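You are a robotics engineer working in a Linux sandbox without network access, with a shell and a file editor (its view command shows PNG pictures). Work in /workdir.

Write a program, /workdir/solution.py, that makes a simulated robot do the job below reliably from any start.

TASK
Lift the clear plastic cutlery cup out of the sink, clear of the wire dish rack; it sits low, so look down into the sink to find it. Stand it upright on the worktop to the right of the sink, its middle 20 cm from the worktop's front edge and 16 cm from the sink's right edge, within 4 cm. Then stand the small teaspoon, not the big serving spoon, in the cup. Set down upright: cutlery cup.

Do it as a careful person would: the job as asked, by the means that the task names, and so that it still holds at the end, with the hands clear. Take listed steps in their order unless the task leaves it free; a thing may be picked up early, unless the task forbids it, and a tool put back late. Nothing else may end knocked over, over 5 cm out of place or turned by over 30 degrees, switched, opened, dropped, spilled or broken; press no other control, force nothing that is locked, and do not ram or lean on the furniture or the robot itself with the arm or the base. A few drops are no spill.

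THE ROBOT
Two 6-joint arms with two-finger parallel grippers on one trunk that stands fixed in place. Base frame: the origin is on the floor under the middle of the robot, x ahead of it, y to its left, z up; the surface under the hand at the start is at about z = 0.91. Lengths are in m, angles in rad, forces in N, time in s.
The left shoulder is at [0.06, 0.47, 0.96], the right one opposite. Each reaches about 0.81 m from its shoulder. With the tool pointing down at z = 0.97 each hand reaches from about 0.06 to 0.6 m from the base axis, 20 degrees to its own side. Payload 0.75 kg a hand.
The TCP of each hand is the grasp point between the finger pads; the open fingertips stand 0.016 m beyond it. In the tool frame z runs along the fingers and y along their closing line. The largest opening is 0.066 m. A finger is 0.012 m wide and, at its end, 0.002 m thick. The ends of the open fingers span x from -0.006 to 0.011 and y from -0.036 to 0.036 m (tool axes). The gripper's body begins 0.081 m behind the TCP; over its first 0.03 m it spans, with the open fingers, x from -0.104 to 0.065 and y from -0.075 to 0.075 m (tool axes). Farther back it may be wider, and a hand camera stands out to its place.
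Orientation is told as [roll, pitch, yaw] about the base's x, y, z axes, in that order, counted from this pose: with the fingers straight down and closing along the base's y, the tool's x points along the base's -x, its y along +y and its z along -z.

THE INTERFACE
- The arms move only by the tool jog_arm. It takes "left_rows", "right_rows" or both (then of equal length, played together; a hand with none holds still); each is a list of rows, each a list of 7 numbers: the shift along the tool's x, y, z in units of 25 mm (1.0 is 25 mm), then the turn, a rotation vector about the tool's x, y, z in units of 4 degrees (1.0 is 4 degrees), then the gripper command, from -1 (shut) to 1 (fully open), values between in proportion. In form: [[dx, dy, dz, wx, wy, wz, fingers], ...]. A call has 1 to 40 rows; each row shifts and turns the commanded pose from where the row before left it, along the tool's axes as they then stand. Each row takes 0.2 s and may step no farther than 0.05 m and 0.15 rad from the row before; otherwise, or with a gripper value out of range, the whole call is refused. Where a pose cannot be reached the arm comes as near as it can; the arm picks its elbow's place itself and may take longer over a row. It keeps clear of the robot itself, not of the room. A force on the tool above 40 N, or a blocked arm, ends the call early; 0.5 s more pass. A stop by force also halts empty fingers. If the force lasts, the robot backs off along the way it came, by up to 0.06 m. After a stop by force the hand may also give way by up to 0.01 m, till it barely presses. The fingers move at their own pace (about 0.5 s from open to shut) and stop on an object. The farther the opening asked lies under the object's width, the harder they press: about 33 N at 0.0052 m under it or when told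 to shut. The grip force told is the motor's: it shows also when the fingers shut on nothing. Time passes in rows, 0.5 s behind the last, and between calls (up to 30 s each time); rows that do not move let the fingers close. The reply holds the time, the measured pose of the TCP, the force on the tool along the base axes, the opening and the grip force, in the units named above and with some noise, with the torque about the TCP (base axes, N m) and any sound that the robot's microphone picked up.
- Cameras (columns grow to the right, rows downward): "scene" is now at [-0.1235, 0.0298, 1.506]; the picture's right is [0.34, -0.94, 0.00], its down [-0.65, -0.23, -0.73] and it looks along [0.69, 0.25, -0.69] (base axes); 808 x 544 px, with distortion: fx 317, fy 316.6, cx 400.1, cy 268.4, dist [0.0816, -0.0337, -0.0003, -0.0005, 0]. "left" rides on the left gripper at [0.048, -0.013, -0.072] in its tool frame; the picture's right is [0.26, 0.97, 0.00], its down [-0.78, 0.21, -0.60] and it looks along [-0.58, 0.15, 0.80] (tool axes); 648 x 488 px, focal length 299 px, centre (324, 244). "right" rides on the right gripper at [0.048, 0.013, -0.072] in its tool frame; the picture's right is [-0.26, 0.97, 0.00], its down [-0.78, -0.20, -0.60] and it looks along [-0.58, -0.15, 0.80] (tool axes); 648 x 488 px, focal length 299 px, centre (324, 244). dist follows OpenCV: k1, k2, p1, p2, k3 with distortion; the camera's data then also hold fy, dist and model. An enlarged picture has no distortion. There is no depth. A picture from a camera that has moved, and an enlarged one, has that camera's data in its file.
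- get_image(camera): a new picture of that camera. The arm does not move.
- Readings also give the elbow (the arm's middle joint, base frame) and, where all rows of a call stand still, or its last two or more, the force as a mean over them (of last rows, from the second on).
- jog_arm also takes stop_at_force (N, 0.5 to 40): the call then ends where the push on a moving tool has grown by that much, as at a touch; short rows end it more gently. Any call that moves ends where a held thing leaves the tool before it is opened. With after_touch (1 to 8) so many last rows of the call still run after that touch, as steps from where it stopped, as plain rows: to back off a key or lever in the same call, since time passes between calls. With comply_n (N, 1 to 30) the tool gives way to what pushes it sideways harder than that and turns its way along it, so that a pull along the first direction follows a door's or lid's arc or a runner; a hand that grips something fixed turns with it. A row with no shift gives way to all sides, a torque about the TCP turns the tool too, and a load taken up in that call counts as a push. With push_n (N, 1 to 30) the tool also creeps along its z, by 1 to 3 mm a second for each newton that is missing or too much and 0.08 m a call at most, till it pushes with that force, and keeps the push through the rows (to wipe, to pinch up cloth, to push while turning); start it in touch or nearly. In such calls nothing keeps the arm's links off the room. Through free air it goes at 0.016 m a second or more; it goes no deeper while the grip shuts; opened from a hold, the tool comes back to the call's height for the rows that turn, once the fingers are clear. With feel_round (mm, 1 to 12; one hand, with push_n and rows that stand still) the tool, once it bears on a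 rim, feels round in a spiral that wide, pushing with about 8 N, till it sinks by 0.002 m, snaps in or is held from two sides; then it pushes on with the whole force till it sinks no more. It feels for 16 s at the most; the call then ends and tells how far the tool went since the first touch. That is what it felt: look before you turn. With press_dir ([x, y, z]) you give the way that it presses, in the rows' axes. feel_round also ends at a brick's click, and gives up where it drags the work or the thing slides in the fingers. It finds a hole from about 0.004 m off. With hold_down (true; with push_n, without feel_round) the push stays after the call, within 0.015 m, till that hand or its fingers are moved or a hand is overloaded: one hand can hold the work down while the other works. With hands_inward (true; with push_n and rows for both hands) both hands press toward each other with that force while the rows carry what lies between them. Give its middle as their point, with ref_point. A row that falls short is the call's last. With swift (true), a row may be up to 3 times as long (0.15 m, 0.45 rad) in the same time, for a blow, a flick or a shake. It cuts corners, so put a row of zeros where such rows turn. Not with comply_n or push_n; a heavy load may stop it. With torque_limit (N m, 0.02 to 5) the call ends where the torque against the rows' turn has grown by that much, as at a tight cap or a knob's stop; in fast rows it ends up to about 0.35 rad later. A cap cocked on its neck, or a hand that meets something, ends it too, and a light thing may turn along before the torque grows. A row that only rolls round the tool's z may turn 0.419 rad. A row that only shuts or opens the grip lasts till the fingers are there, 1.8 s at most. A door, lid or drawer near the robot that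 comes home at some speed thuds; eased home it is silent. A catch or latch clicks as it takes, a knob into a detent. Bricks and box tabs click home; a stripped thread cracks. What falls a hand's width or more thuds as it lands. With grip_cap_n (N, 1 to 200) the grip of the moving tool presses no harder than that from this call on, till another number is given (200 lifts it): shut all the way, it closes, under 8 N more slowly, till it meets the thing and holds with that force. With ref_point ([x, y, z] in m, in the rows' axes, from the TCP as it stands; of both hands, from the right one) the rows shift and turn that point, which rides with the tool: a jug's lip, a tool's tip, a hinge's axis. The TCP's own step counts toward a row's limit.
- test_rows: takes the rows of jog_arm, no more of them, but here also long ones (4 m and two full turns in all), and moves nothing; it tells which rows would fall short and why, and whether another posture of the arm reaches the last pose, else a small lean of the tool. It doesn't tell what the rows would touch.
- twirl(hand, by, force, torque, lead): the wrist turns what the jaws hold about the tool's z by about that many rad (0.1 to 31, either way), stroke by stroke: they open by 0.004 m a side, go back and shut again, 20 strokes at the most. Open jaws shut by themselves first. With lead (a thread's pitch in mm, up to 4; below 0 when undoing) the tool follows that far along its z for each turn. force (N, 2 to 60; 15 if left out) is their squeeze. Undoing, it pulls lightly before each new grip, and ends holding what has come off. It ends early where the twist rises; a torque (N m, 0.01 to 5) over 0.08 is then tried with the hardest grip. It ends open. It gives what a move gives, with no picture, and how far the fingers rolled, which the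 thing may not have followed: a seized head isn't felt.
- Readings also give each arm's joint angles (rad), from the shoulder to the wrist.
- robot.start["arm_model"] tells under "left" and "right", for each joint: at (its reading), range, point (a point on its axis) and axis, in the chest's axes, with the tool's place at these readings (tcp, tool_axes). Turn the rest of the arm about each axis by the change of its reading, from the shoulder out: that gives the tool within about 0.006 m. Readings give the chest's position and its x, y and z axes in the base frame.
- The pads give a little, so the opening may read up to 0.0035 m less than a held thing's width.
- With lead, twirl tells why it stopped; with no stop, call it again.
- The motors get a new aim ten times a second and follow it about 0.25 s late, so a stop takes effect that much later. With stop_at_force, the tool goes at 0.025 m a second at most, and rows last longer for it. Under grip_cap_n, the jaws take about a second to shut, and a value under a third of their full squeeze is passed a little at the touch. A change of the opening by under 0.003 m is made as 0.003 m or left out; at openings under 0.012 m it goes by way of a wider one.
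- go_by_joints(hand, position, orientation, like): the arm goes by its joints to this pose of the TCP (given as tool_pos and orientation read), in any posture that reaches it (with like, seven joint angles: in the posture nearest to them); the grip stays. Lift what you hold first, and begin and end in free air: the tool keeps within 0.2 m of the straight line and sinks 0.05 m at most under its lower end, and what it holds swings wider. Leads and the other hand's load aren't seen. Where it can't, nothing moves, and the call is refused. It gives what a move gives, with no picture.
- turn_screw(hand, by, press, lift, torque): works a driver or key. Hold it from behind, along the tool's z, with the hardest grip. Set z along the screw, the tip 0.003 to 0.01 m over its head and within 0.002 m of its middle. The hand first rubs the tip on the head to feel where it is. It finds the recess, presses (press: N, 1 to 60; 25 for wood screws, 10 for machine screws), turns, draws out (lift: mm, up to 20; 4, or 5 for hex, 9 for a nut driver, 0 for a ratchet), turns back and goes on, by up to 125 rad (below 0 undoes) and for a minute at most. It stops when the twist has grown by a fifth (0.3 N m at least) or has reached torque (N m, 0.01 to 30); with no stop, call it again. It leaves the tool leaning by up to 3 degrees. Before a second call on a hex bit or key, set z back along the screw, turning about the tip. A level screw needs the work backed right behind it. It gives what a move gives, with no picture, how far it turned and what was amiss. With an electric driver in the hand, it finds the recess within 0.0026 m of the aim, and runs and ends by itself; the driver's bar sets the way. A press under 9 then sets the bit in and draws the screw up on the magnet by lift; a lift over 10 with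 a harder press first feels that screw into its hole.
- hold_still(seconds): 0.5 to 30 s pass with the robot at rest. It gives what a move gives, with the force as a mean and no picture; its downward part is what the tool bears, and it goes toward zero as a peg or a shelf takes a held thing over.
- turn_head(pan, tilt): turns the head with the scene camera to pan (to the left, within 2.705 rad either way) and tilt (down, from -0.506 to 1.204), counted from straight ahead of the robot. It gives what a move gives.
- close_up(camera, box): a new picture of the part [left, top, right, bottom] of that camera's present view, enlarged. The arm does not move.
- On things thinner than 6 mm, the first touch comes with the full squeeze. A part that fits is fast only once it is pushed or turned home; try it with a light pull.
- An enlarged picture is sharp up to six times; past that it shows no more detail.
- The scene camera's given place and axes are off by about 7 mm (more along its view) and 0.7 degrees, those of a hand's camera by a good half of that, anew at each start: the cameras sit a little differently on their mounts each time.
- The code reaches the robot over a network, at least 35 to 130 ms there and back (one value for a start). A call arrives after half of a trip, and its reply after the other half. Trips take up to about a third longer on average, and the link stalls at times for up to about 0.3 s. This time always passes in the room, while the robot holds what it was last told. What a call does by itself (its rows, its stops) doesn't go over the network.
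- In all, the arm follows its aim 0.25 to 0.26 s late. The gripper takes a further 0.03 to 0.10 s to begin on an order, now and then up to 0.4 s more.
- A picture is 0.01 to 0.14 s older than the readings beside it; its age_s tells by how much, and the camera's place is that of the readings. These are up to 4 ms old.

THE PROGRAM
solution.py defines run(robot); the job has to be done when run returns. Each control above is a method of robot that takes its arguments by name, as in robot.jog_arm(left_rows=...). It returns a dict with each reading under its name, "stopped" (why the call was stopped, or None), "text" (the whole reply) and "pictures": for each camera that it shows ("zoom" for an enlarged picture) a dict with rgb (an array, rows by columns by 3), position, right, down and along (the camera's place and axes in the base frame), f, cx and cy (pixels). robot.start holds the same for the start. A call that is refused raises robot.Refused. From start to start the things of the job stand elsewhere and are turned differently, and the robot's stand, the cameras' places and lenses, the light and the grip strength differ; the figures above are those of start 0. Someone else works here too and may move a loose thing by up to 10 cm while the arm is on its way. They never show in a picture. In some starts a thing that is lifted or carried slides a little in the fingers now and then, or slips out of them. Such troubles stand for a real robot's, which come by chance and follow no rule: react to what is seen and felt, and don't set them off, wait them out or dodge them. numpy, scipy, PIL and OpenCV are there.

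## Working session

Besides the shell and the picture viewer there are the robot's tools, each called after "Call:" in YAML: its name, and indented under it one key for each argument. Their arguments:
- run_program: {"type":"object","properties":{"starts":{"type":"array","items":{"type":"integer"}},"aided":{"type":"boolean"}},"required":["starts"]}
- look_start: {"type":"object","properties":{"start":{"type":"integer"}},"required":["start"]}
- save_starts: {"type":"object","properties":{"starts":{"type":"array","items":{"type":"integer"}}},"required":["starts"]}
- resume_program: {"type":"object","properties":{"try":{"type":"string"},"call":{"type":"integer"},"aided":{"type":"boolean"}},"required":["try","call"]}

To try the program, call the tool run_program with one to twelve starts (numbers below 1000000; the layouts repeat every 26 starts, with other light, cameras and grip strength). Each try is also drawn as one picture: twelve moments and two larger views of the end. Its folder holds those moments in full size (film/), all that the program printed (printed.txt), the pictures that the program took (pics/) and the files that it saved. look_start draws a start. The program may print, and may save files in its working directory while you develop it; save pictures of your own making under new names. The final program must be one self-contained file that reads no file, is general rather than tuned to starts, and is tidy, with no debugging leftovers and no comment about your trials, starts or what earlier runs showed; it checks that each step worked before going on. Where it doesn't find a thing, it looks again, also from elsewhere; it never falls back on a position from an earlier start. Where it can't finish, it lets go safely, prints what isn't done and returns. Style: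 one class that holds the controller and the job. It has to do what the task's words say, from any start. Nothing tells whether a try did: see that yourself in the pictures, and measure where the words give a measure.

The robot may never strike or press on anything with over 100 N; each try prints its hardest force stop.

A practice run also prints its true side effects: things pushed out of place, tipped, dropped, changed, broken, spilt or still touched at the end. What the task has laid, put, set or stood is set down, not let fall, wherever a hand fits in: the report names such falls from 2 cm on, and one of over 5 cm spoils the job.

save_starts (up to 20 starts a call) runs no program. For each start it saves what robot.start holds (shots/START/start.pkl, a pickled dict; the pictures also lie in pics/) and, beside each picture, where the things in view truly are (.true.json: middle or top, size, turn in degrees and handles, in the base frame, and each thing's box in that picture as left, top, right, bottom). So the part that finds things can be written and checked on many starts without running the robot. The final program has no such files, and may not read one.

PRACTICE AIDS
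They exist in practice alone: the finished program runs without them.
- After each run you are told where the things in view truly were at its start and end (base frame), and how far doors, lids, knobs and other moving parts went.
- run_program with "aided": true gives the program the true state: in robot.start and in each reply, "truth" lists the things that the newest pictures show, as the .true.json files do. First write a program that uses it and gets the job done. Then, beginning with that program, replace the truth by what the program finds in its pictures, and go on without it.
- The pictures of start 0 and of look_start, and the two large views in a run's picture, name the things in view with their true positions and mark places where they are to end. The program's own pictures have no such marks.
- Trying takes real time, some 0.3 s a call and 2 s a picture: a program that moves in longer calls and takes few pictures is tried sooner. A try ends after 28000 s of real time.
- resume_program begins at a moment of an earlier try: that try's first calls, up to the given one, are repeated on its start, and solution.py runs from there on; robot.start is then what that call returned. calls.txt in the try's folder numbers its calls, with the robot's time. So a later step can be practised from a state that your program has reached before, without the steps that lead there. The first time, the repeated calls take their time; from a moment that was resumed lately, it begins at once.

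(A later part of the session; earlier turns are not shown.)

```bash
cd /workdir && cat src/50_control.py
```

```text
# ----------------------------------------------------------------- the job

class CutleryJob:
    """Controller for the two arms, and the job."""

    AREA = (-0.14, -0.72), (0.42, 0.10)

    def __init__(self, robot):
        self.robot = robot
        self.state = robot.start
        chest = np.array(robot.start["chest position"])
        self.arms = {h: read_arm(robot.start["arm_model"][h], chest) for h in HANDS}
        self.errors = {camera: np.zeros(12) for camera in (*HANDS, "scene")}
        self.mount = {h: inverted(self.tool(h)) @ make_view(robot.start["pictures"][h], h, None).told for h in HANDS}
        self.leading = {h: np.zeros(6) for h in HANDS}
        self.lead = {h: np.zeros(6) for h in HANDS}
        self.aim = {h: self.joints(h) for h in HANDS}
        self.opening = {h: OPEN for h in HANDS}
        self.cup_shape, self.spoon_shape = cup_shape(), spoon_shape()
        self.cup_grasps, self.spoon_grasps = cup_grasps(), spoon_grasps()
        self.overview = self.sink = self.edge = self.goal = self.things = None
        self.cup = self.spoon = self.held = self.empty_cup = None
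        self.cup_asides, self.delivered = 0, False

    # ------------------------------------------------------------- motion

    def readings(self, hand):
        return np.array(self.state[hand + "_joint angles"])[JOINTS]

    def joints(self, hand):
        return self.readings(hand) + self.errors[hand][:6]

    def tool(self, hand):
        return forward(self.arms[hand], self.joints(hand))

    def follow(self, hand, path):
        """Take the joints along a path, leading each by its sag and friction."""
        side, aim, commands = self.leading[hand], self.joints(hand), []
        for q in path:
            moving = ((q - aim) * side > 0) | (np.abs(q - aim) > 0.002)
            side, aim = np.where(moving, np.sign(q - aim), side), np.where(moving, q, aim)
            commands.append(aim + side * FRICTION - SAG)
        rows = self.rows_for(hand, [self.joints(hand) + self.lead[hand], *commands])
        self.leading[hand], self.lead[hand], self.aim[hand] = side, side * FRICTION - SAG, aim
        return self.jog(hand, rows)

    def relax(self, hand):
        """Stop pressing on what the last move ran into."""
        rows = self.rows_for(hand, [self.aim[hand] + self.lead[hand], self.joints(hand) - SAG])
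        self.leading[hand], self.lead[hand], self.aim[hand] = np.zeros(6), -SAG, self.joints(hand)
        return self.jog(hand, rows)

    def rows_for(self, hand, commands):
        poses, rows = forward(self.arms[hand], np.array(commands) - self.errors[hand][:6]), []
        for start, end in zip(poses, poses[1:]):
            change = difference(start, end)
            count = int(max(norm(change[:3]) / 0.048, norm(change[3:]) / 0.145)) + 1
            parts = between(start, end, np.linspace(0, 1, count + 1))
            rows += list(difference(parts[:-1], parts[1:]) / np.repeat([0.025, np.radians(4)], 3))
        return rows

    def jog(self, hand, rows):
        """Play rows with the fingers as set; False if the robot ended them early."""
        fingers = 2 * self.opening[hand] / OPEN - 1
        for first in range(0, len(rows), 40):
            batch = [[*map(float, row), fingers] for row in rows[first:first + 40]]
            self.state = self.robot.jog_arm(**{hand + "_rows": batch})
            if self.state["stopped"]:
                log("STOPPED", self.state["stopped"])
                self.aim[hand] = self.joints(hand)
                if "now the measured" in self.state["stopped"]:
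                    self.lead[hand] = np.zeros(6)
                return False
        return True

    def grip(self, hand, opening):
        self.opening[hand] = opening
        self.jog(hand, np.zeros((2, 6)))
        return self.state[hand + "_opening"]

    def shares(self, hand, end, step):
        change = difference(self.tool(hand), end)
        return eased(int(max(norm(change[:3]), 0.25 * norm(change[3:])) / step) + 2)

    def move(self, hand, pose, step=0.02, within=None):
        """Straight move, trimmed afterwards until the TCP is `within` that distance."""
        for _ in range(4 if within else 1):
            path = inverse(self.arms[hand], between(self.tool(hand), pose, self.shares(hand, pose, step)))
            if not self.smooth(hand, path) or not self.follow(hand, path):
                return False
            if within and norm(origin(self.tool(hand)) - origin(pose)) < within:
                break
        return True

    def smooth(self, hand, path):
        return bool((np.abs(np.diff([self.joints(hand), *path], axis=0)) < 0.6).all())

    def travel(self, hand, pose, step=0.035):
        """Move through free air: straight if that is clear, else by the joints in a rising arc."""
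        start, end = self.joints(hand), inverse(self.arms[hand], pose)
        if np.isnan(end).any():
            return False
        paths = [inverse(self.arms[hand], between(self.tool(hand), pose, self.shares(hand, pose, step)))]
        for rise in (0, 0.08, 0.16, 0.3, 0.45, 0.65):
            t = eased(int(max(len(paths[0]), np.abs(end - start).max() / 0.15) + 16 * rise) + 1)[:, None]
            paths.append(start + t * (end - start) - rise * np.minimum(1, 4 * np.minimum(t, 1 - t)) * np.eye(6)[1])
        ends = np.array([start, end])
        if slack(paths[0]).min() < min(0.1, slack(ends).min() - 0.03) or not self.smooth(hand, paths[0]):
            del paths[0]
        room, places = self.clearance(hand, ends, self.cup), origin(forward(self.arms[hand], ends))
        lacking = []
        for path in paths:
            away = norm(origin(forward(self.arms[hand], path))[:, None] - places)
            wanted = np.minimum((room - 0.004 + 0.2 * away).min(1), 0.025)
            lacking.append(max((wanted - self.clearance(hand, path, self.cup)).max(), 0))
        if min(lacking) > 0: log("travel", hand, np.round(lacking, 3), room.round(3))
        return min(lacking) < 0.012 and self.follow(hand, paths[np.argmin(lacking)])

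    def parking(self, hand):
        shoulder = self.arms[hand].shoulder
        outward = turn(Z, 0.4 * np.sign(shoulder[1]))
        return frame(outward @ TOOL_DOWN, shoulder * [1, 1, 0] + outward @ [0.25, 0, TOP + 0.24])

    def park(self, hand):
        parked = norm(origin(self.tool(hand)) - origin(self.parking(hand))) < 0.03
        return parked or self.travel(hand, self.parking(hand))

    # ----------------------------------------------------------- planning

    def above_worktop(self, points):
        """Distance from the worktop and from the sink's walls."""
        local = placed(inverted(self.sink), points)
        return gap(local[..., :2].min(-1), local[..., 2])

    def from_things(self, points):
        """Distance from what else stands on the worktop."""
        local = placed(inverted(self.sink), points)
        cells = np.clip((local[..., :2] - self.AREA[0]) / 0.002, 0, np.array(self.things.shape) - 1).astype(int)
        return np.minimum(gap(self.things[cells[..., 0], cells[..., 1]], local[..., 2] - 0.10),
                          self.edge + CLUTTER - local[..., 0])

    def clearance(self, hand, q, cup, touching=False):
        """Least distance of hand, forearm and load from the room; `touching` frees fingertips and load."""
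        arm = self.arms[hand]
        tools = forward(arm, q)
        wrist = origin(backed(tools, arm.hand))[:, None]
        links = np.concatenate([wrist + 0.04 * axes(tools)[:, None, :, 2],
                                wrist + np.linspace(0, 0.6, 4)[:, None] * (elbow_of(arm, q)[:, None] - wrist)], 1)
        load = [placed(inverted(self.held.grasp), self.held.shape.lowest)] if self.held and not touching else []
        points = np.concatenate([links, placed(tools, np.concatenate([BODY, *load, FINGERS]))], 1)
        worktop = self.above_worktop(points)
        walls = np.ones_like(worktop) if cup is None else from_cup(points, cup)
        if touching:
            worktop[:, -len(FINGERS):] = walls[:, -len(FINGERS):6 - len(FINGERS)] = 1
        room = np.min([worktop, walls, self.from_things(points)], 0)
        room[:, :links.shape[1]] -= 0.04
        return room.min(1)

    def ease(self, hand, pose_sets, cup, touching=False):
        """How comfortably the arm takes all poses of a set: 1 is ample, 0 and less impossible."""
        q = inverse(self.arms[hand], np.array(pose_sets))
        score = np.minimum(slack(q).min(0) / 0.3, 1)
        for postures in q:
            able = score > 0
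            score[able] = np.minimum(score[able], self.clearance(hand, postures[able], cup, touching) / 0.025)
        return score

    def eases(self, grasps, poses, raised, cup=None):
        """For each hand, the ease of each grasp (columns) on a thing at each pose (rows) and raised from there."""
        tools = np.reshape(poses, (-1, 1, 4, 4)) @ grasps.poses
        ways = [tools, backed(tools, 0.07), np.reshape(raised, (-1, 1, 4, 4)) @ grasps.poses]
        scores = np.array([self.ease(hand, ways, cup, touching=True) for hand in HANDS])
        return np.where(scores > 0, scores / (1 + grasps.costs), -1)

    def viewpoint(self, hand, target, distance, swing=0.0, roam=0.0):
        """A comfortable tool pose from which the hand camera looks down on a point.

        With `roam` it may aim that far beside it, so as to see as much open worktop as it can.
        """
        count, random = 4000, np.random.default_rng(0)
        noise = random.normal(size=(6, count))
        sight = unit(np.array([-0.3, 0.0, 1.0]))
        yaw = heading(target - self.arms[hand].shoulder) + swing + 0.7 * noise[0]
        R = from_rotvec(random.normal(size=(count, 3)) * [0.3, 0.3, 0]) @ turn(Z, yaw) @ TOOL_DOWN
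        aims = target + roam * noise[1:4].T * [1, 1, 0]
        eyes = aims - (distance + 0.04 * noise[4])[:, None] * (R @ sight)
        tools = frame(R, eyes - R @ origin(self.mount[hand]))
        cost = (np.arccos(-(R @ sight)[:, 2]) / 0.3) ** 2 + (noise[[0, 1, 2, 4] if roam else [0, 4]] ** 2).sum(0)
        if roam:
            around = np.array([[x, y, 0.016] for x in (-0.02, 0.004, 0.025) for y in (-0.05, 0, 0.05)])
            spots = on_plane(eyes[:, None], placed(tools, around) - eyes[:, None], TOP)
            u, v, _ = np.moveaxis(placed(inverted(self.sink), spots), -1, 0)
            cost += 2.0 * ((u < self.edge) | (u > 0.35) | ((u > 0) & (v > 0))).sum(1)
        able = self.ease(hand, [tools, shifted(tools, -0.025 * Z)], self.cup)
        cost += 10 * (1 - able)
        return tools[np.where(able > 0.3, cost, np.inf).argmin()] if able.max() > 0.3 else None

    def spots(self, low, high):
        """Free points of the worktop within a rectangle in the sink's frame."""
        points = plane_grid(self.sink, low, high, 0.03).reshape(-1, 3)
        return points[self.from_things(points) > 0.09]

    @staticmethod
    def best_transfer(picks, puts, targets, final, bonus=0.0):
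        """The hand, grasp and target with the most ease at both ends."""
        ease = np.minimum(picks, puts)
        if ease.size == 0:
            return Record(final=final, ease=-1)
        h, t, g = np.unravel_index(np.where(ease > 0, ease + 0.1 * (picks + puts) + bonus, -9).argmax(), ease.shape)
        return Record(hand=HANDS[h], grasp=g, target=targets[t], final=final, ease=ease[h, t, g])

    @staticmethod
    def with_onward(rests, ends):
        """The eases at resting poses, each no more than that of going on from there to the end."""
        onward = np.minimum(rests, ends.max(1, keepdims=True)).max((0, 2))
        return np.minimum(rests, onward[:, None])

    def plan_cup(self, aside=False):
        """Straight to the goal if an arm can; else, or to get it `aside`, to a place from which one can."""
        grasps, depth = self.cup_grasps, TOP - origin(self.cup)[2]
        picks = self.eases(grasps, self.cup, shifted(self.cup, (depth + 0.035) * Z))
        if depth > 0.01:
            outward = np.radians(grasps.walls) + heading(axes(self.cup)[:, 0]) - heading(axes(self.sink)[:, 0])
            picks = np.where(np.cos(outward) > 0.7, picks, -1)
        goals = upright(self.goal, 36)
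        ends = self.eases(grasps, goals, shifted(goals, 0.04 * Z))
        direct = self.best_transfer(picks, ends, goals, True)
        if direct.ease > 0.45 and not aside:
            return direct
        points = self.spots((self.edge + 0.06, -0.4 if aside else -0.25), (0.1, 0.03))
        local = placed(inverted(self.sink), points)
        points = points[(local[:, :2].min(1) < -0.05) & (from_spoon(points, self.spoon) > (0.14 if aside else 0.075))]
        stops = upright(points, 12)
        rests = self.with_onward(self.eases(grasps, stops, shifted(stops, 0.04 * Z)), ends)
        local = placed(inverted(self.sink), origin(stops))
        footing = np.minimum(np.minimum(-local[:, :2].min(1), local[:, 0] - self.edge), 0.09)
        staged = self.best_transfer(picks, rests, stops, False, 5 * footing[:, None])
        return staged if aside or staged.ease > direct.ease + 0.15 else direct

    def plan_spoon(self, cup):
        """Into the cup if an arm can and the spoon leaves it room, else to a place from which one can."""
        grasps, goals, raised = self.spoon_grasps, standing_in(cup), shifted(self.spoon, 0.05 * Z)
        ends = np.where(grasps.alongs < 0, self.eases(grasps, goals, entering(goals), cup), -1)
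        side_on = np.abs(axes(goals)[:, :, 1] @ unit(origin(cup) - origin(self.overview.pose)))
        bonus = 0.3 * side_on + axes(goals)[:, 2, 0]
        direct = self.best_transfer(self.eases(grasps, self.spoon, raised, cup), ends, goals, True, bonus[:, None])
        if cup is not self.cup and from_spoon(origin(cup), self.spoon) < 0.095:
            direct.ease = -1
        if direct.ease > 0.3:
            return direct
        points = self.spots((self.edge + 0.09, -0.5), (0.12, -0.2))
        cups = np.array([origin(T) for T in (cup, self.cup) if T is not None])
        stops = upright(points[norm(points[:, None] - cups).min(1) > 0.18], 12)
        rests = self.with_onward(self.eases(grasps, stops, shifted(stops, 0.05 * Z), cup), ends)
        way = norm(origin(stops) - origin(self.spoon))
        staged = self.best_transfer(self.eases(grasps, self.spoon, raised, self.cup), rests, stops, False, -0.3 * way[:, None])
        return staged if staged.ease > direct.ease + 0.1 else direct

    # ------------------------------------------------------------ looking

    def picture(self, camera, box=None):
        """A new picture, or an enlarged part of one, with its camera's pose corrected."""
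        if camera in HANDS:
            self.state = self.robot.hold_still(seconds=0.5)
        if box is None:
            picture = self.robot.get_image(camera=camera)["pictures"][camera]
        else:
            picture = self.robot.close_up(camera=camera, box=box)["pictures"]["zoom"]
        view = make_view(picture, camera, self.readings(camera) if camera in HANDS else None)
        view.pose = corrected(view, self.arms, self.errors)
        parts = {h: arm_outlines(self.arms[h], self.joints(h), self.state[h + "_opening"]) for h in HANDS}
        view.hidden = covered(view, parts[camera][:2] if camera in HANDS else parts["left"] + parts["right"])
        return view

    def zoom(self, points):
        """The scene camera's enlarged picture of some points."""
        pixels = project(self.overview, np.reshape(points, (-1, 3)))
        size = np.array(self.overview.rgb.shape[1::-1])
        half = size * np.clip((np.ptp(pixels, axis=0) / size).max(), 1 / 6, 1) / 2
        middle = np.clip((pixels.min(0) + pixels.max(0)) / 2, half, size - half)
        return self.picture("scene", [int(k) for k in (*(middle - half), *(middle + half))])

    def zoom_on(self, *points):
        return self.zoom(np.array(points)[:, None] + 0.08 * np.array([X, -X, Y, -Y, Z, -Z]))

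    def zoom_on_worktop(self):
        return self.zoom(placed(self.sink, np.array([[u, v, 0] for (u, _), (_, v) in itertools.product(self.AREA, repeat=2)])))

    def zoom_on_goal(self):
        return self.zoom_on(self.goal + 0.04 * Z, self.goal + 0.1 * Z)

    def survey(self):
        """Find the sink and the worktop's front edge with the scene camera."""
        for pan, tilt in ((0.0, 0.8), (0.3, 0.9), (-0.3, 0.7)):
            self.robot.turn_head(pan=pan, tilt=tilt)
            self.overview = self.picture("scene")
            self.sink = find_sink_corner(self.overview)
            if self.sink is None:
                continue
            away, left, _ = axes(self.sink).T
            edge = find_border(self.overview, origin(self.sink), left, away, (-0.5, 0.1), (-0.22, -0.03))
            if edge is not None:
                self.edge = (edge.point - origin(self.sink)) @ away
                return
        raise RuntimeError("the sink and the worktop's edge are not to be seen")

    def in_sight(self, view, points):
        """Which points a view shows, past the arms and the cup."""
        cup = [] if self.cup is None else [around_cup(self.cup)]
        return unhidden(altered(view, hidden=view.hidden | covered(view, cup)), project(view, points))

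    def map_things(self, view):
        """Map what else stands on the worktop; what the cup or an arm hides stays as it was."""
        grid = plane_grid(self.sink, *self.AREA, 0.002)
        u, v, _ = np.moveaxis(placed(inverted(self.sink), grid), -1, 0)
        things = find_things(view, grid) & (u > self.edge + 0.04) & (v < -0.02)
        if self.things is not None:
            things = np.where(self.in_sight(view, grid), things, self.things < 0)
        things &= from_spoon(grid, self.spoon) > 0.03
        self.things = 0.002 * (ndimage.distance_transform_edt(~things) - ndimage.distance_transform_edt(things)
                               if things.any() else np.full(things.shape, 500))

    def calibrate(self):
        """Find the arms' joint offsets and the cameras' mounting errors from views of the worktop."""
        grid = plane_grid(self.sink, (self.edge + 0.02, -0.5), (0.33, 0.25), 0.001)
        u, v, _ = np.moveaxis(placed(inverted(self.sink), grid), -1, 0)
        open_top = (u < -0.015) | (v < -0.015)
        views = [self.zoom(placed(self.sink, np.array([[-0.14, -0.36, 0], [0.25, 0.04, 0], [-0.14, 0.04, 0]])))]
        for hand, across in (("right", -0.25), ("left", -0.12)):
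            target = placed(self.sink, np.array([0.03, across, 0]))
            for swing, distance in ((-0.8, 0.27), (0.0, 0.21), (0.0, 0.31), (0.8, 0.25)):
                pose = self.viewpoint(hand, target, distance, swing, roam=0.06)
                if pose is not None and self.travel(hand, pose):
                    views.append(self.picture(hand))
            self.park(hand)
        specks = [speckles(view, grid, open_top) for view in views]
        matches = {(i, j): match_speckles(specks[i], specks[j]) for j in range(len(views)) for i in range(j)}
        matches = {pair: rays for pair, rays in matches.items() if rays is not None}
        log("matches", len(matches), "of", len(views))
        self.errors = solve_errors(views, matches, self.arms)
        for view in (self.overview, *views):
            view.pose = corrected(view, self.arms, self.errors)
        return views

    def measure_goal(self, views):
        """Settle the sink's frame and the front edge from calibrated views, and with them the cup's place."""
        corner, (away, left, _) = origin(self.sink), axes(self.sink).T
        borders = [find_border(self.overview, corner, *lie) for lie in (
            (away, -left, (0.04, 0.34), (-0.04, 0.05)), (left, -away, (0.04, 0.34), (-0.04, 0.05)))]
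        if None not in borders:
            side, front = borders
            R = turn(Z, heading(side.way + np.cross(front.way, Z)))
            self.sink = frame(R, side.point + R[:, 0] * ((front.point - side.point) @ R[:, 0]))
        corner, (away, left, _) = origin(self.sink), axes(self.sink).T
        overhead = [view for view in views if (origin(view.pose) - corner) @ away > self.edge + 0.02]
        edges = [find_border(view, corner, left, away, (-0.5, 0.2), (self.edge - 0.02, self.edge + 0.06))
                 for view in overhead]
        edges = [(edge.point - corner) @ away for edge in edges if edge is not None]
        log("edges", round(self.edge, 3), np.round(edges, 3))
        if edges:
            self.edge = np.median(edges)
        self.goal = placed(self.sink, np.array([self.edge + FROM_EDGE, -FROM_SINK, 0]))
```

```bash
cd /workdir && cat src/60_job.py; cat e6.py e7.py lg.sh
```

```text
    def match(self, views, shape, guesses, depth=0.001):
        """The best fit of a resting thing; `depth` is how unsure its height is."""
        return fit(views, shape, guesses, np.array([0.005, 0.005, depth, *np.radians([shape.rocks, 1, 3])]))

    def candidates(self, view, shape):
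        """Likely poses of a thing that has its middle on the worktop."""
        guesses = search(view, shape, self.sink, (self.edge, -0.6), (0.28, 0.15), keep=5)
        return [guess for guess in guesses if origin(inverted(self.sink) @ guess)[:2].min() < -0.015]

    def closer(self, view, shape, found):
        """A promising fit in the scene camera's view, made again in an enlarged picture."""
        if view.camera != "scene" or found.support < 0.7 * shape.sure:
            return found
        return self.match([self.zoom_on(placed(found.pose, shape.middle))], shape,
                          [found.pose, found.pose @ frame(turn(Z, np.pi), 0)])

    def find_cup(self, view, last=None):
        """Where a view shows the cup on the worktop; a little less proof will do near its `last` place."""
        shape = self.cup_shape
        guesses = self.candidates(view, shape) + ([] if last is None else [last])
        if not guesses:
            return None
        found = self.closer(view, shape, self.match([view], shape, guesses))
        log("  find cup", view.camera, "%.2f" % found.support, origin(found.pose).round(3), round(np.degrees(heading(axes(found.pose)[:, 0]))))
        expected = last is not None and norm(origin(found.pose) - origin(last)) < 0.025
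        return levelled(found.pose, TOP) if found.support > (0.8 if expected else 1) * shape.sure else None

    def find_spoon(self, view):
        """Where a view shows the teaspoon lying on the worktop; crockery around a likeness counts against it."""
        shape = self.spoon_shape
        basin = placed(self.sink, np.array([[u, v, 0] for u in (-0.005, 0.45) for v in (-0.005, 0.3)]))
        view = altered(view, hidden=view.hidden | covered(view, [basin]))
        fits = [self.match([view], shape, [guess]) for guess in self.candidates(view, shape)]
        if not fits:
            return None
        found = self.closer(view, shape, max(fits, key=lambda fit: fit.support - self.clutter(view, fit.pose)))
        log("  find sp", view.camera, "%.2f %.2f" % (found.support, self.clutter(view, found.pose)), origin(found.pose).round(3), round(np.degrees(heading(axes(found.pose)[:, 0]))))
        return levelled(found.pose, TOP) if found.support - self.clutter(view, found.pose) > shape.sure else None

    def clutter(self, view, spoon):
        """The share of the worktop around a lying spoon that is not of one plain colour."""
        grid = plane_grid(spoon, (-0.11, -0.045), (0.11, 0.046), 0.002)
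        ring = (from_spoon(grid, spoon) > 0.022) & self.in_sight(view, grid)
        ring &= placed(inverted(self.sink), grid)[..., 0] > self.edge + 0.01
        colours = np.log(cv2.medianBlur(rectify(view, grid)[0].astype(np.uint8), 7)[ring] + 20.0)
        return (norm(colours - np.median(colours, 0)) > 0.25).mean() if ring.any() else 1.0

    def look_down(self, hand, target, distance):
        pose = self.viewpoint(hand, target, distance)
        return self.picture(hand) if pose is not None and self.travel(hand, pose) else None

    def look_over_worktop(self, find):
        """Search the worktop with the hand cameras."""
        for hand, place in (("right", (0.05, -0.2, 0)), ("right", (0.05, -0.42, 0)), ("left", (0.0, -0.03, 0))):
            view = self.look_down(hand, placed(self.sink, np.array(place)), 0.36)
            pose = None if view is None else find(view)
            self.park(hand)
            if pose is not None:
                return pose
        return None

    def look_into_sink(self):
        """Search the sink for the cup from above, at all depths."""
        for u, v in ((0.13, 0.13), (0.09, 0.09), (0.2, 0.2), (0.13, 0.33)):
            view = self.look_down("left", placed(self.sink, np.array([u, v, -0.15])), 0.33)
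            if view is None:
                continue
            guesses = [guess for depth in (0.3, 0.26, 0.22, 0.18) for guess in search(
                view, self.cup_shape, shifted(self.sink, -depth * Z), (0.04, 0.04), (u + 0.17, v + 0.17), keep=2)]
            found = self.match([view], self.cup_shape, guesses, depth=0.015)
            log("  sink", "%.2f %.2f" % (found.support, found.quality), origin(found.pose).round(3))
            if found.support > 0.55:
                return levelled(found.pose, origin(found.pose)[2])
        self.park("left")
        return None

    def spoon_stands(self):
        """Whether the cup, compared with its picture when empty, now has the spoon standing in it.

        It takes more proof if the spoon left the fingers before its bowl was on the cup's floor.
        """
        view, poses = changes(self.zoom_on_goal(), self.empty_cup), leaning_in(self.cup, 6000)
        support, _ = edge_support([edge_maps(view, self.goal)], self.spoon_shape, poses, 2)
        found = fit([view], self.spoon_shape, poses[np.argsort(-support)[:4]],
                    np.array([0.002, 0.002, 0.002, *np.radians([15, 2, 2])]))
        log("  stands %.2f" % found.support)
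        return found.support > (0.4 if self.delivered else 0.8)

    # ----------------------------------------------------------- handling

    def holding(self):
        return self.state[self.held.hand + "_opening"] > 0.0005

    def carried(self):
        return self.tool(self.held.hand) @ inverted(self.held.grasp)

    def settle(self, hand, reach):
        """Lower the tool step by step, by `reach` at most, until it falls behind because something stops it."""
        start, drops, least = self.tool(hand), np.arange(0, reach, 0.0015), 0
        path = inverse(self.arms[hand], shifted(start, -drops[:, None] * Z))
        for before, q, drop in zip(path, path[1:], drops[1:]):
            if np.isnan(q).any() or not self.jog(hand, self.rows_for(hand, self.lead[hand] + [before, q])):
                break
            self.aim[hand] = q
            lag = drop - (origin(start) - origin(self.tool(hand)))[2]
            least = min(least, lag)
            log("    settle %.1f" % (1e3 * lag))
            if lag - least > 0.004:
                break
        self.relax(hand)

    def hover(self, hand, shape, pose, grasp):
        """Bring the open hand over its grasp and see from there where the thing is now."""
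        depth, lost = TOP - origin(pose)[2], "the %s is no longer where it was" % shape.name
        for _ in range(3):
            above = backed(pose @ grasp, 0.075)
            if depth > 0.01 and origin(self.tool(hand))[2] > TOP:
                require(self.travel(hand, shifted(above, max(depth - 0.07, 0) * Z)), "no way over the sink")
            require((depth > 0.01 or self.travel(hand, above)) and self.move(hand, above, within=0.003),
                    "no way to the " + shape.name)
            view = self.picture(hand)
            found = self.match([view], shape, [pose, *search(view, shape, pose, (-0.1, -0.1), (0.1, 0.1), keep=2)],
                               depth=0.005 if depth > 0.01 else 0.001)
            log("  hover %.2f %.2f" % (found.quality, found.visible), (difference(pose, found.pose) * [1e3, 1e3, 1e3, 57, 57, 57]).round())
            require(found.quality > 0.75 * shape.sure and found.visible > 0.35, lost)
            found = levelled(found.pose, origin(found.pose)[2] if depth > 0.01 else TOP)
            shift, pose = norm(origin(found @ grasp) - origin(pose @ grasp)), found
            require(shift < 0.04, lost)
            if shift < 0.015:
                return pose
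        raise RuntimeError(lost)

    def lift(self, hand, shape, pose, height):
        """Pinch the thing at `pose` and raise it that high over the worktop."""
        require(0.0005 < self.grip(hand, SHUT) < 0.012, "the fingers missed the " + shape.name)
        tool = self.tool(hand)
        self.held = Record(hand=hand, shape=shape, grasp=inverted(pose) @ tool, home=pose)
        rise = TOP - origin(pose)[2] + height
        log("  shut %.4f" % self.state[hand + "_opening"])
        for up, step in ((0.03, 0.008), (rise, 0.02)):
            require(self.move(hand, shifted(tool, up * Z), step) and self.holding(), "the %s did not come up" % shape.name)

    def carry(self, targets, raised, preference):
        """Take what is held over the target that suits the arm best, and return this target."""
        hand, tools, overs = self.held.hand, targets @ self.held.grasp, raised @ self.held.grasp
        ease = self.ease(hand, [tools, backed(tools, 0.07), overs], self.cup, touching=True)
        best = np.where(ease > 0, np.minimum(ease, 0.5) + preference, -9).argmax()
        log("  carry %.2f" % ease[best], best)
        require(ease[best] > 0 and self.travel(hand, overs[best], step=0.025) and self.holding(),
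                "the %s did not get to its place" % self.held.shape.name)
        return targets[best]

    def carry_over(self, target, height):
        """Carry to that height over a place on the worktop, turned and drawn in as little as the arm needs."""
        angles = np.radians([0, -10, 10, -20, 20, -35, 35, -60, 60])
        inward = unit((self.arms[self.held.hand].shoulder - origin(target)) * [1, 1, 0])
        targets = target @ frame(turn(Z, angles), 0)
        targets = np.concatenate([targets, shifted(targets, 0.01 * inward)])
        return self.carry(targets, shifted(targets, height * Z), -0.3 * np.r_[np.abs(angles), np.abs(angles) + 1])

    def release(self, hand, opening):
        """Part the fingers a little, draw them back and up, and only then open them wide."""
        self.grip(hand, max(opening, self.opening[hand]))
        self.held = None
        self.move(hand, backed(self.tool(hand), 0.075), step=0.015)
        low = TOP + 0.07 - origin(self.tool(hand))[2]
        if low > 0:
            self.move(hand, shifted(self.tool(hand), low * Z))
        self.grip(hand, OPEN)

    def set_down(self, target):
        """Lower what is held until it rests on the target, and leave it there."""
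        hand, shape, tool = self.held.hand, self.held.shape, target @ self.held.grasp
        require(self.move(hand, shifted(tool, 0.022 * Z), step=0.015) and self.holding()
                and self.move(hand, shifted(tool, 0.009 * Z), step=0.005), "the %s did not come down" % shape.name)
        self.settle(hand, 0.02 if shape is self.cup_shape else 0.011)
        log("  down", (1e3 * (origin(self.tool(hand)) - origin(tool))).round(1))
        if shape is self.cup_shape:
            self.cup = target
        self.release(hand, shape.ajar)

    def check_held_cup(self):
        """See whether the cup has slid or swung in the fingers."""
        hand, cup = self.held.hand, self.carried()
        found = fit([self.picture(hand), self.zoom_on(placed(cup, self.cup_shape.middle))], self.cup_shape,
                    [shifted(cup, -slide * Z) for slide in (0, 0.012, 0.024)],
                    np.array([0.004, 0.0012, 0.005, *np.radians([0.7, 3, 0.7])]), self.held.grasp)
        log("  held cup %.2f %.2f" % (found.quality, found.visible), (difference(cup, found.pose) * [1e3, 1e3, 1e3, 57, 57, 57]).round())
        if found.quality > 0.33 and found.visible > 0.25:
            self.held.grasp = inverted(found.pose) @ self.tool(hand)

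    def check_held_spoon(self):
        """See that the cup is still there, and whether the spoon has slid or swung in the fingers."""
        spoon, tool = self.carried(), self.tool(self.held.hand)
        view = self.zoom_on(origin(spoon), origin(self.cup) + 0.08 * Z)
        cup = self.match([view], self.cup_shape, [self.cup])
        log("  cup below %.2f %.2f" % (cup.quality, cup.visible), (difference(self.cup, cup.pose) * [1e3, 1e3, 1e3, 57, 57, 57]).round())
        require(cup.visible < 0.3 or (cup.quality > 0.3 and norm(origin(cup.pose) - origin(self.cup)) < 0.012),
                "the cutlery cup is no longer where it was")
        if unhidden(view, project(view, placed(spoon, self.spoon_shape.points))).mean() < 0.6:
            log("  spoon hidden")
            return
        pinch = frame(np.eye(3), placed(self.held.grasp, FINGERTIP - 0.004 * Z))
        swings = frame(turn(Y, np.radians([-10, 0, 10, 20, 30])), 0)
        rolls = [0] if self.state[self.held.hand + "_opening"] > 0.004 else [0, 90, -90]
        found = max((fit([view], self.spoon_shape, spoon @ pinch @ swings @ roll @ inverted(pinch),
                         np.array([0.004, 0.0007, 0.002, *np.radians([2, 4, 0.3])]), pinch @ inverted(roll))
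                     for roll in frame(turn(X, np.radians(rolls)), 0)), key=lambda result: result.support)
        log("  held spoon %.2f %.2f" % (found.quality, found.visible), (difference(spoon, found.pose) * [1e3, 1e3, 1e3, 57, 57, 57]).round())
        if found.quality > 0.7 and found.visible > 0.5:
            R = from_rotvec(np.cross(axes(spoon)[:, 0], axes(found.pose)[:, 0])) @ axes(spoon)
            self.held.grasp = inverted(frame(R, placed(found.pose, SPOON_TIP) - R @ SPOON_TIP)) @ tool

    def move_cup(self, plan):
        require(plan.ease > 0, "no arm can take the cutlery cup to its place")
        log("CUP", plan.hand, "%.2f" % plan.ease, plan.final, plan.grasp, origin(plan.target).round(3), "t", round(self.state["time_s"]))
        self.park("right" if plan.hand == "left" else "left")
        hand, shape, grasp = plan.hand, self.cup_shape, self.cup_grasps.poses[plan.grasp]
        self.cup_grasps.costs[plan.grasp] += 0.3
        cup = self.hover(hand, shape, self.cup, grasp)
        self.grip(hand, shape.ajar)
        require(self.move(hand, cup @ grasp, step=0.012, within=0.002), "the fingers did not get over the cup's wall")
        self.cup = None
        self.lift(hand, shape, cup, 0.035)
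        self.check_held_cup()
        target = self.carry_over(plan.target, 0.035)
        self.check_held_cup()
        self.set_down(self.carry_over(target, 0.03))
        self.cup_grasps.costs[plan.grasp] -= 0.3

    def move_spoon(self, plan):
        log("SPOON", plan.hand, "%.2f" % plan.ease, plan.final, plan.grasp, self.spoon_grasps.poses[plan.grasp][:3, 2:].T.round(3).tolist(), origin(plan.target).round(3), "t", round(self.state["time_s"]))
        hand, shape, grasp = plan.hand, self.spoon_shape, self.spoon_grasps.poses[plan.grasp]
        self.spoon_grasps.costs[plan.grasp] += 0.3
        spoon = self.hover(hand, shape, self.spoon, grasp)
        self.grip(hand, shape.ajar)
        require(self.move(hand, shifted(spoon @ grasp, 0.018 * Z), within=0.0015)
                and self.move(hand, shifted(spoon @ grasp, 0.006 * Z), step=0.005), "the fingers did not get down to the spoon")
        self.settle(hand, 0.015)
        log("  table", (1e3 * (origin(inverted(spoon) @ self.tool(hand)) - origin(grasp))).round(1))
        self.spoon = None
        self.lift(hand, shape, spoon, 0.05)
        if plan.final:
            self.stand_spoon(plan.target)
        else:
            self.set_down(self.carry_over(plan.target, 0.045))
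        self.spoon_grasps.costs[plan.grasp] -= 0.3

    def stand_spoon(self, planned):
        """Lower the held spoon into the cup until its bowl is on the floor, and let it lean on the rim."""
        hand, targets = self.held.hand, standing_in(self.cup)
        preference = -0.3 * norm(to_rotvec(transposed(axes(planned)) @ axes(targets)))
        self.carry(targets, entering(targets), preference)
        self.check_held_spoon()
        tool = self.carry(targets, entering(targets), preference) @ self.held.grasp
        require(self.move(hand, shifted(tool, 0.012 * Z), step=0.012) and self.move(hand, tool, step=0.003),
                "the teaspoon did not go into the cup")
        log("  in", (1e3 * (origin(self.tool(hand)) - origin(tool))).round(1), self.state[hand + "_opening"])
        self.delivered = self.holding()
        self.relax(hand)
        self.release(hand, self.spoon_shape.ajar)

    def let_go(self):
        """After a mishap, put back what is still held and take the hand away."""
        for _ in range(3):
            if self.held is None or not self.holding():
                break
            try:
                home, hand = self.held.home, self.held.hand
                over = TOP + 0.04 - origin(home)[2]
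                if norm((origin(self.carried()) - origin(home))[:2]) > 0.02:
                    self.travel(hand, shifted(home @ self.held.grasp, over * Z), step=0.025)
                require(norm((origin(self.carried()) - origin(home))[:2]) < 0.02, "no way back")
                self.set_down(home)
            except RuntimeError:
                continue
        for hand in HANDS:
            if self.held and self.held.hand == hand and self.holding():
                self.settle(hand, 0.3)
            if self.opening[hand] < OPEN or origin(self.tool(hand))[2] < TOP + 0.05:
                self.release(hand, 0.024)

    # ------------------------------------------------------------ the job

    def prepare(self):
        for hand in HANDS:
            self.move(hand, self.parking(hand), step=0.04)
        self.survey()
        self.map_things(self.zoom_on_worktop())
        self.measure_goal(self.calibrate())
        log("goal", self.goal.round(4), "t", round(self.state["time_s"]))

    def cup_in_place(self, within=0.02):
        return self.cup is not None and norm(origin(self.cup) - self.goal) < within

    def next_step(self):
        """With both arms out of the way, see how things stand and do what is due; True when nothing is."""
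        require(all([self.park(hand) for hand in HANDS]), "an arm can't get out of the way")
        view = self.zoom_on_worktop()
        last = self.cup if self.cup is not None and origin(self.cup)[2] > TOP - 0.01 else None
        self.cup = self.find_cup(view, last)
        if self.cup is None and last is not None:
            self.cup = self.look_over_worktop(self.find_cup)
        if self.empty_cup is not None and self.cup_in_place(0.027):
            if self.spoon_stands():
                return True
            self.delivered = False
        if not self.delivered:
            self.spoon = self.find_spoon(view)
            if self.spoon is None:
                self.spoon = self.look_over_worktop(self.find_spoon)
        self.map_things(view)
        if self.cup_in_place():
            self.spoon_step()
        else:
            self.cup_step()
        return False

    def cup_step(self):
        """Bring the cup toward its place, once the spoon lies where it can be taken afterwards."""
        plan = None if self.spoon is None else self.plan_spoon(frame(np.eye(3), self.goal))
        if plan is not None and plan.ease > 0 and not plan.final:
            return self.move_spoon(plan)
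        if self.cup is None:
            self.cup = self.look_into_sink()
        if self.cup is None:
            self.cup = self.look_over_worktop(self.find_cup)
        require(self.cup is not None, "the cutlery cup is not to be seen")
        if not self.cup_in_place():
            self.move_cup(self.plan_cup())

    def spoon_step(self):
        """Bring the spoon toward the cup; if the cup is in the way of every grasp, set it aside first."""
        require(self.spoon is not None, "the teaspoon is not to be seen")
        plan = self.plan_spoon(self.cup)
        if plan.ease <= 0:
            require(self.cup_asides < 2 and from_spoon(origin(self.cup), self.spoon) < 0.2, "no arm can take the teaspoon")
            self.cup_asides += 1
            return self.move_cup(self.plan_cup(aside=True))
        if plan.final:
            self.empty_cup = self.zoom_on_goal()
        self.move_spoon(plan)

    def run(self):
        setbacks = 0
        for _ in range(20):
            try:
                if self.goal is None:
                    self.prepare()
                if self.next_step():
                    print("Done: the cutlery cup stands in its place with the teaspoon in it.")
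                    return
            except (RuntimeError, self.robot.Refused) as trouble:
                print("Setback:", trouble)
                log("SETBACK", trouble)
                self.let_go()
                setbacks += 1
                if setbacks == 8:
                    break
        print("Not done:", "standing the teaspoon in the cup." if self.cup_in_place()
              else "placing the cutlery cup and standing the teaspoon in it.")


def run(robot):
    CutleryJob(robot).run()


import pickle, sys, traceback
class Dev(CutleryJob):
    views=[]
    def picture(self,camera,box=None):
        v=super().picture(camera,box)
        f=sys._getframe(1)
        while f.f_code.co_name in('zoom','zoom_on','zoom_on_worktop','look_down','zoom_on_goal','closer'): f=f.f_back
        v.tag=f.f_code.co_name;v.tools={h:self.tool(h) for h in HANDS};v.opening={h:self.state[h+'_opening'] for h in HANDS}
        v.expect=self.carried() if self.held else None;v.cup=self.cup;v.spoon=self.spoon;v.truth=[]
        self.views.append(v);return v
def run(robot):
    np.set_printoptions(suppress=True,linewidth=200)
    j=Dev(robot)
    try: j.run()
    finally:
        for v in j.views: v.pose=corrected(v,j.arms,j.errors);v.rgb=v.hidden=None
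        pickle.dump(dict(log=j.views,arms=j.arms,errors=j.errors,sink=j.sink,edge=j.edge,goal=j.goal,mount=j.mount),open('log.pkl','wb'))


class Faulty(Dev):
    def __init__(self,robot):
        super().__init__(robot);self.rnd=np.random.default_rng(int(robot.start['pictures']['scene']['rgb'].sum()));self.left=dict(FAULTS)
    def take(self,k):
        if self.left.get(k,0)>0: self.left[k]-=1;log('FAULT',k);return True
    def drop(self):
        h=self.held.hand;self.grip(h,0.02);self.robot.hold_still(seconds=1.0);self.grip(h,SHUT) if self.held.shape is self.spoon_shape else None
        self.state[h+'_opening']=0.0;raise RuntimeError('injected drop')
    def find_spoon(self,view):
        return None if view.camera=='scene' and self.take('blind_sp') else super().find_spoon(view)
    def check_held_spoon(self):
        if self.take('drop_sp'):
            h=self.held.hand
            for _ in range(20):
                a=self.rnd.uniform(0,6.283);d=self.rnd.uniform(.075,.11)*np.array([np.cos(a),np.sin(a),0])
                if self.ease(h,[shifted(self.tool(h),d-.02*Z)[None]],self.cup)[0]>.3: break
            log('  at',d.round(3));self.move(h,shifted(self.tool(h),d));self.move(h,shifted(self.tool(h),-.02*Z));self.drop()
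        super().check_held_spoon()
    def lift(self,hand,shape,pose,height):
        if shape is self.cup_shape and origin(pose)[2]<.8 and self.take('drop_cup'):
            up=self.rnd.uniform(*UP);log('  up %.3f'%up);super().lift(hand,shape,pose,origin(pose)[2]-TOP+up);self.drop()
        super().lift(hand,shape,pose,height)
Dev=Faulty
#!/bin/bash
# compact log view
python - "$@" <<'PY'
import sys,re
t=open(f'/workdir/runs/{sys.argv[1]}/log.txt').read()
t=re.sub(r'\n    settle (\S+)',r' s\1',t);t=t.replace('cutlery cup','cup').replace('teaspoon','sp');t=re.sub(r' +',' ',t).replace('. ',' ').replace('.]',']').replace('[ ','[')
t=re.sub(r'\n (?!find cup)',' |',t)
L=t.split('\n');a,b=(int(x) for x in (sys.argv[2:]+['0','999'])[:2]) if len(sys.argv)>2 else (0,999)
print('\n'.join(L[a:b]))
PY
```

```bash
cd /workdir && cp -r src old/src4 && cat ed.py && awk 'length>118 && !/log\(/ {print FILENAME": "FNR": "length}' src/*.py; python -m pyflakes --version; python -m pycodestyle --version; grep -h -i "STOPPED" runs/*/*/log.txt runs/*/log.txt 2>/dev/null | cut -c1-260 | sort | uniq -c | sort -rn | head
```

```text
def sub(f,a,b):
    f='/workdir/src/'+f;s=open(f).read();assert s.count(a)==1,(f,a,s.count(a));open(f,'w').write(s.replace(a,b))
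def rep(f,start,end,new):
    f='/workdir/src/'+f;s=open(f).read();a=s.index(start);b=s.index(end,a+1);open(f,'w').write(s[:a]+new+s[b:])
src/30_shapes.py: 154: 120
src/30_shapes.py: 169: 120
src/40_grasps.py: 8: 123
src/40_grasps.py: 11: 128
src/40_grasps.py: 40: 127
src/50_control.py: 258: 127
src/50_control.py: 289: 127
src/60_job.py: 142: 123
src/60_job.py: 239: 128
src/60_job.py: 338: 123
      3 STOPPED stopped in row 5 (right hand): the held thing left the tool; the commanded pose is now the measured one
      1 STOPPED stopped in row 8 (right hand): the held thing left the tool; the commanded pose is now the measured one
      1 STOPPED stopped in row 6 (right hand): the held thing left the tool; the commanded pose is now the measured one
      1 STOPPED stopped in row 3 (right hand): the held thing left the tool; the commanded pose is now the measured one
      1 STOPPED stopped in row 2 (right hand): the held thing left the tool; the commanded pose is now the measured one
python3.13: No module named pyflakes
python3.13: No module named pycodestyle
```

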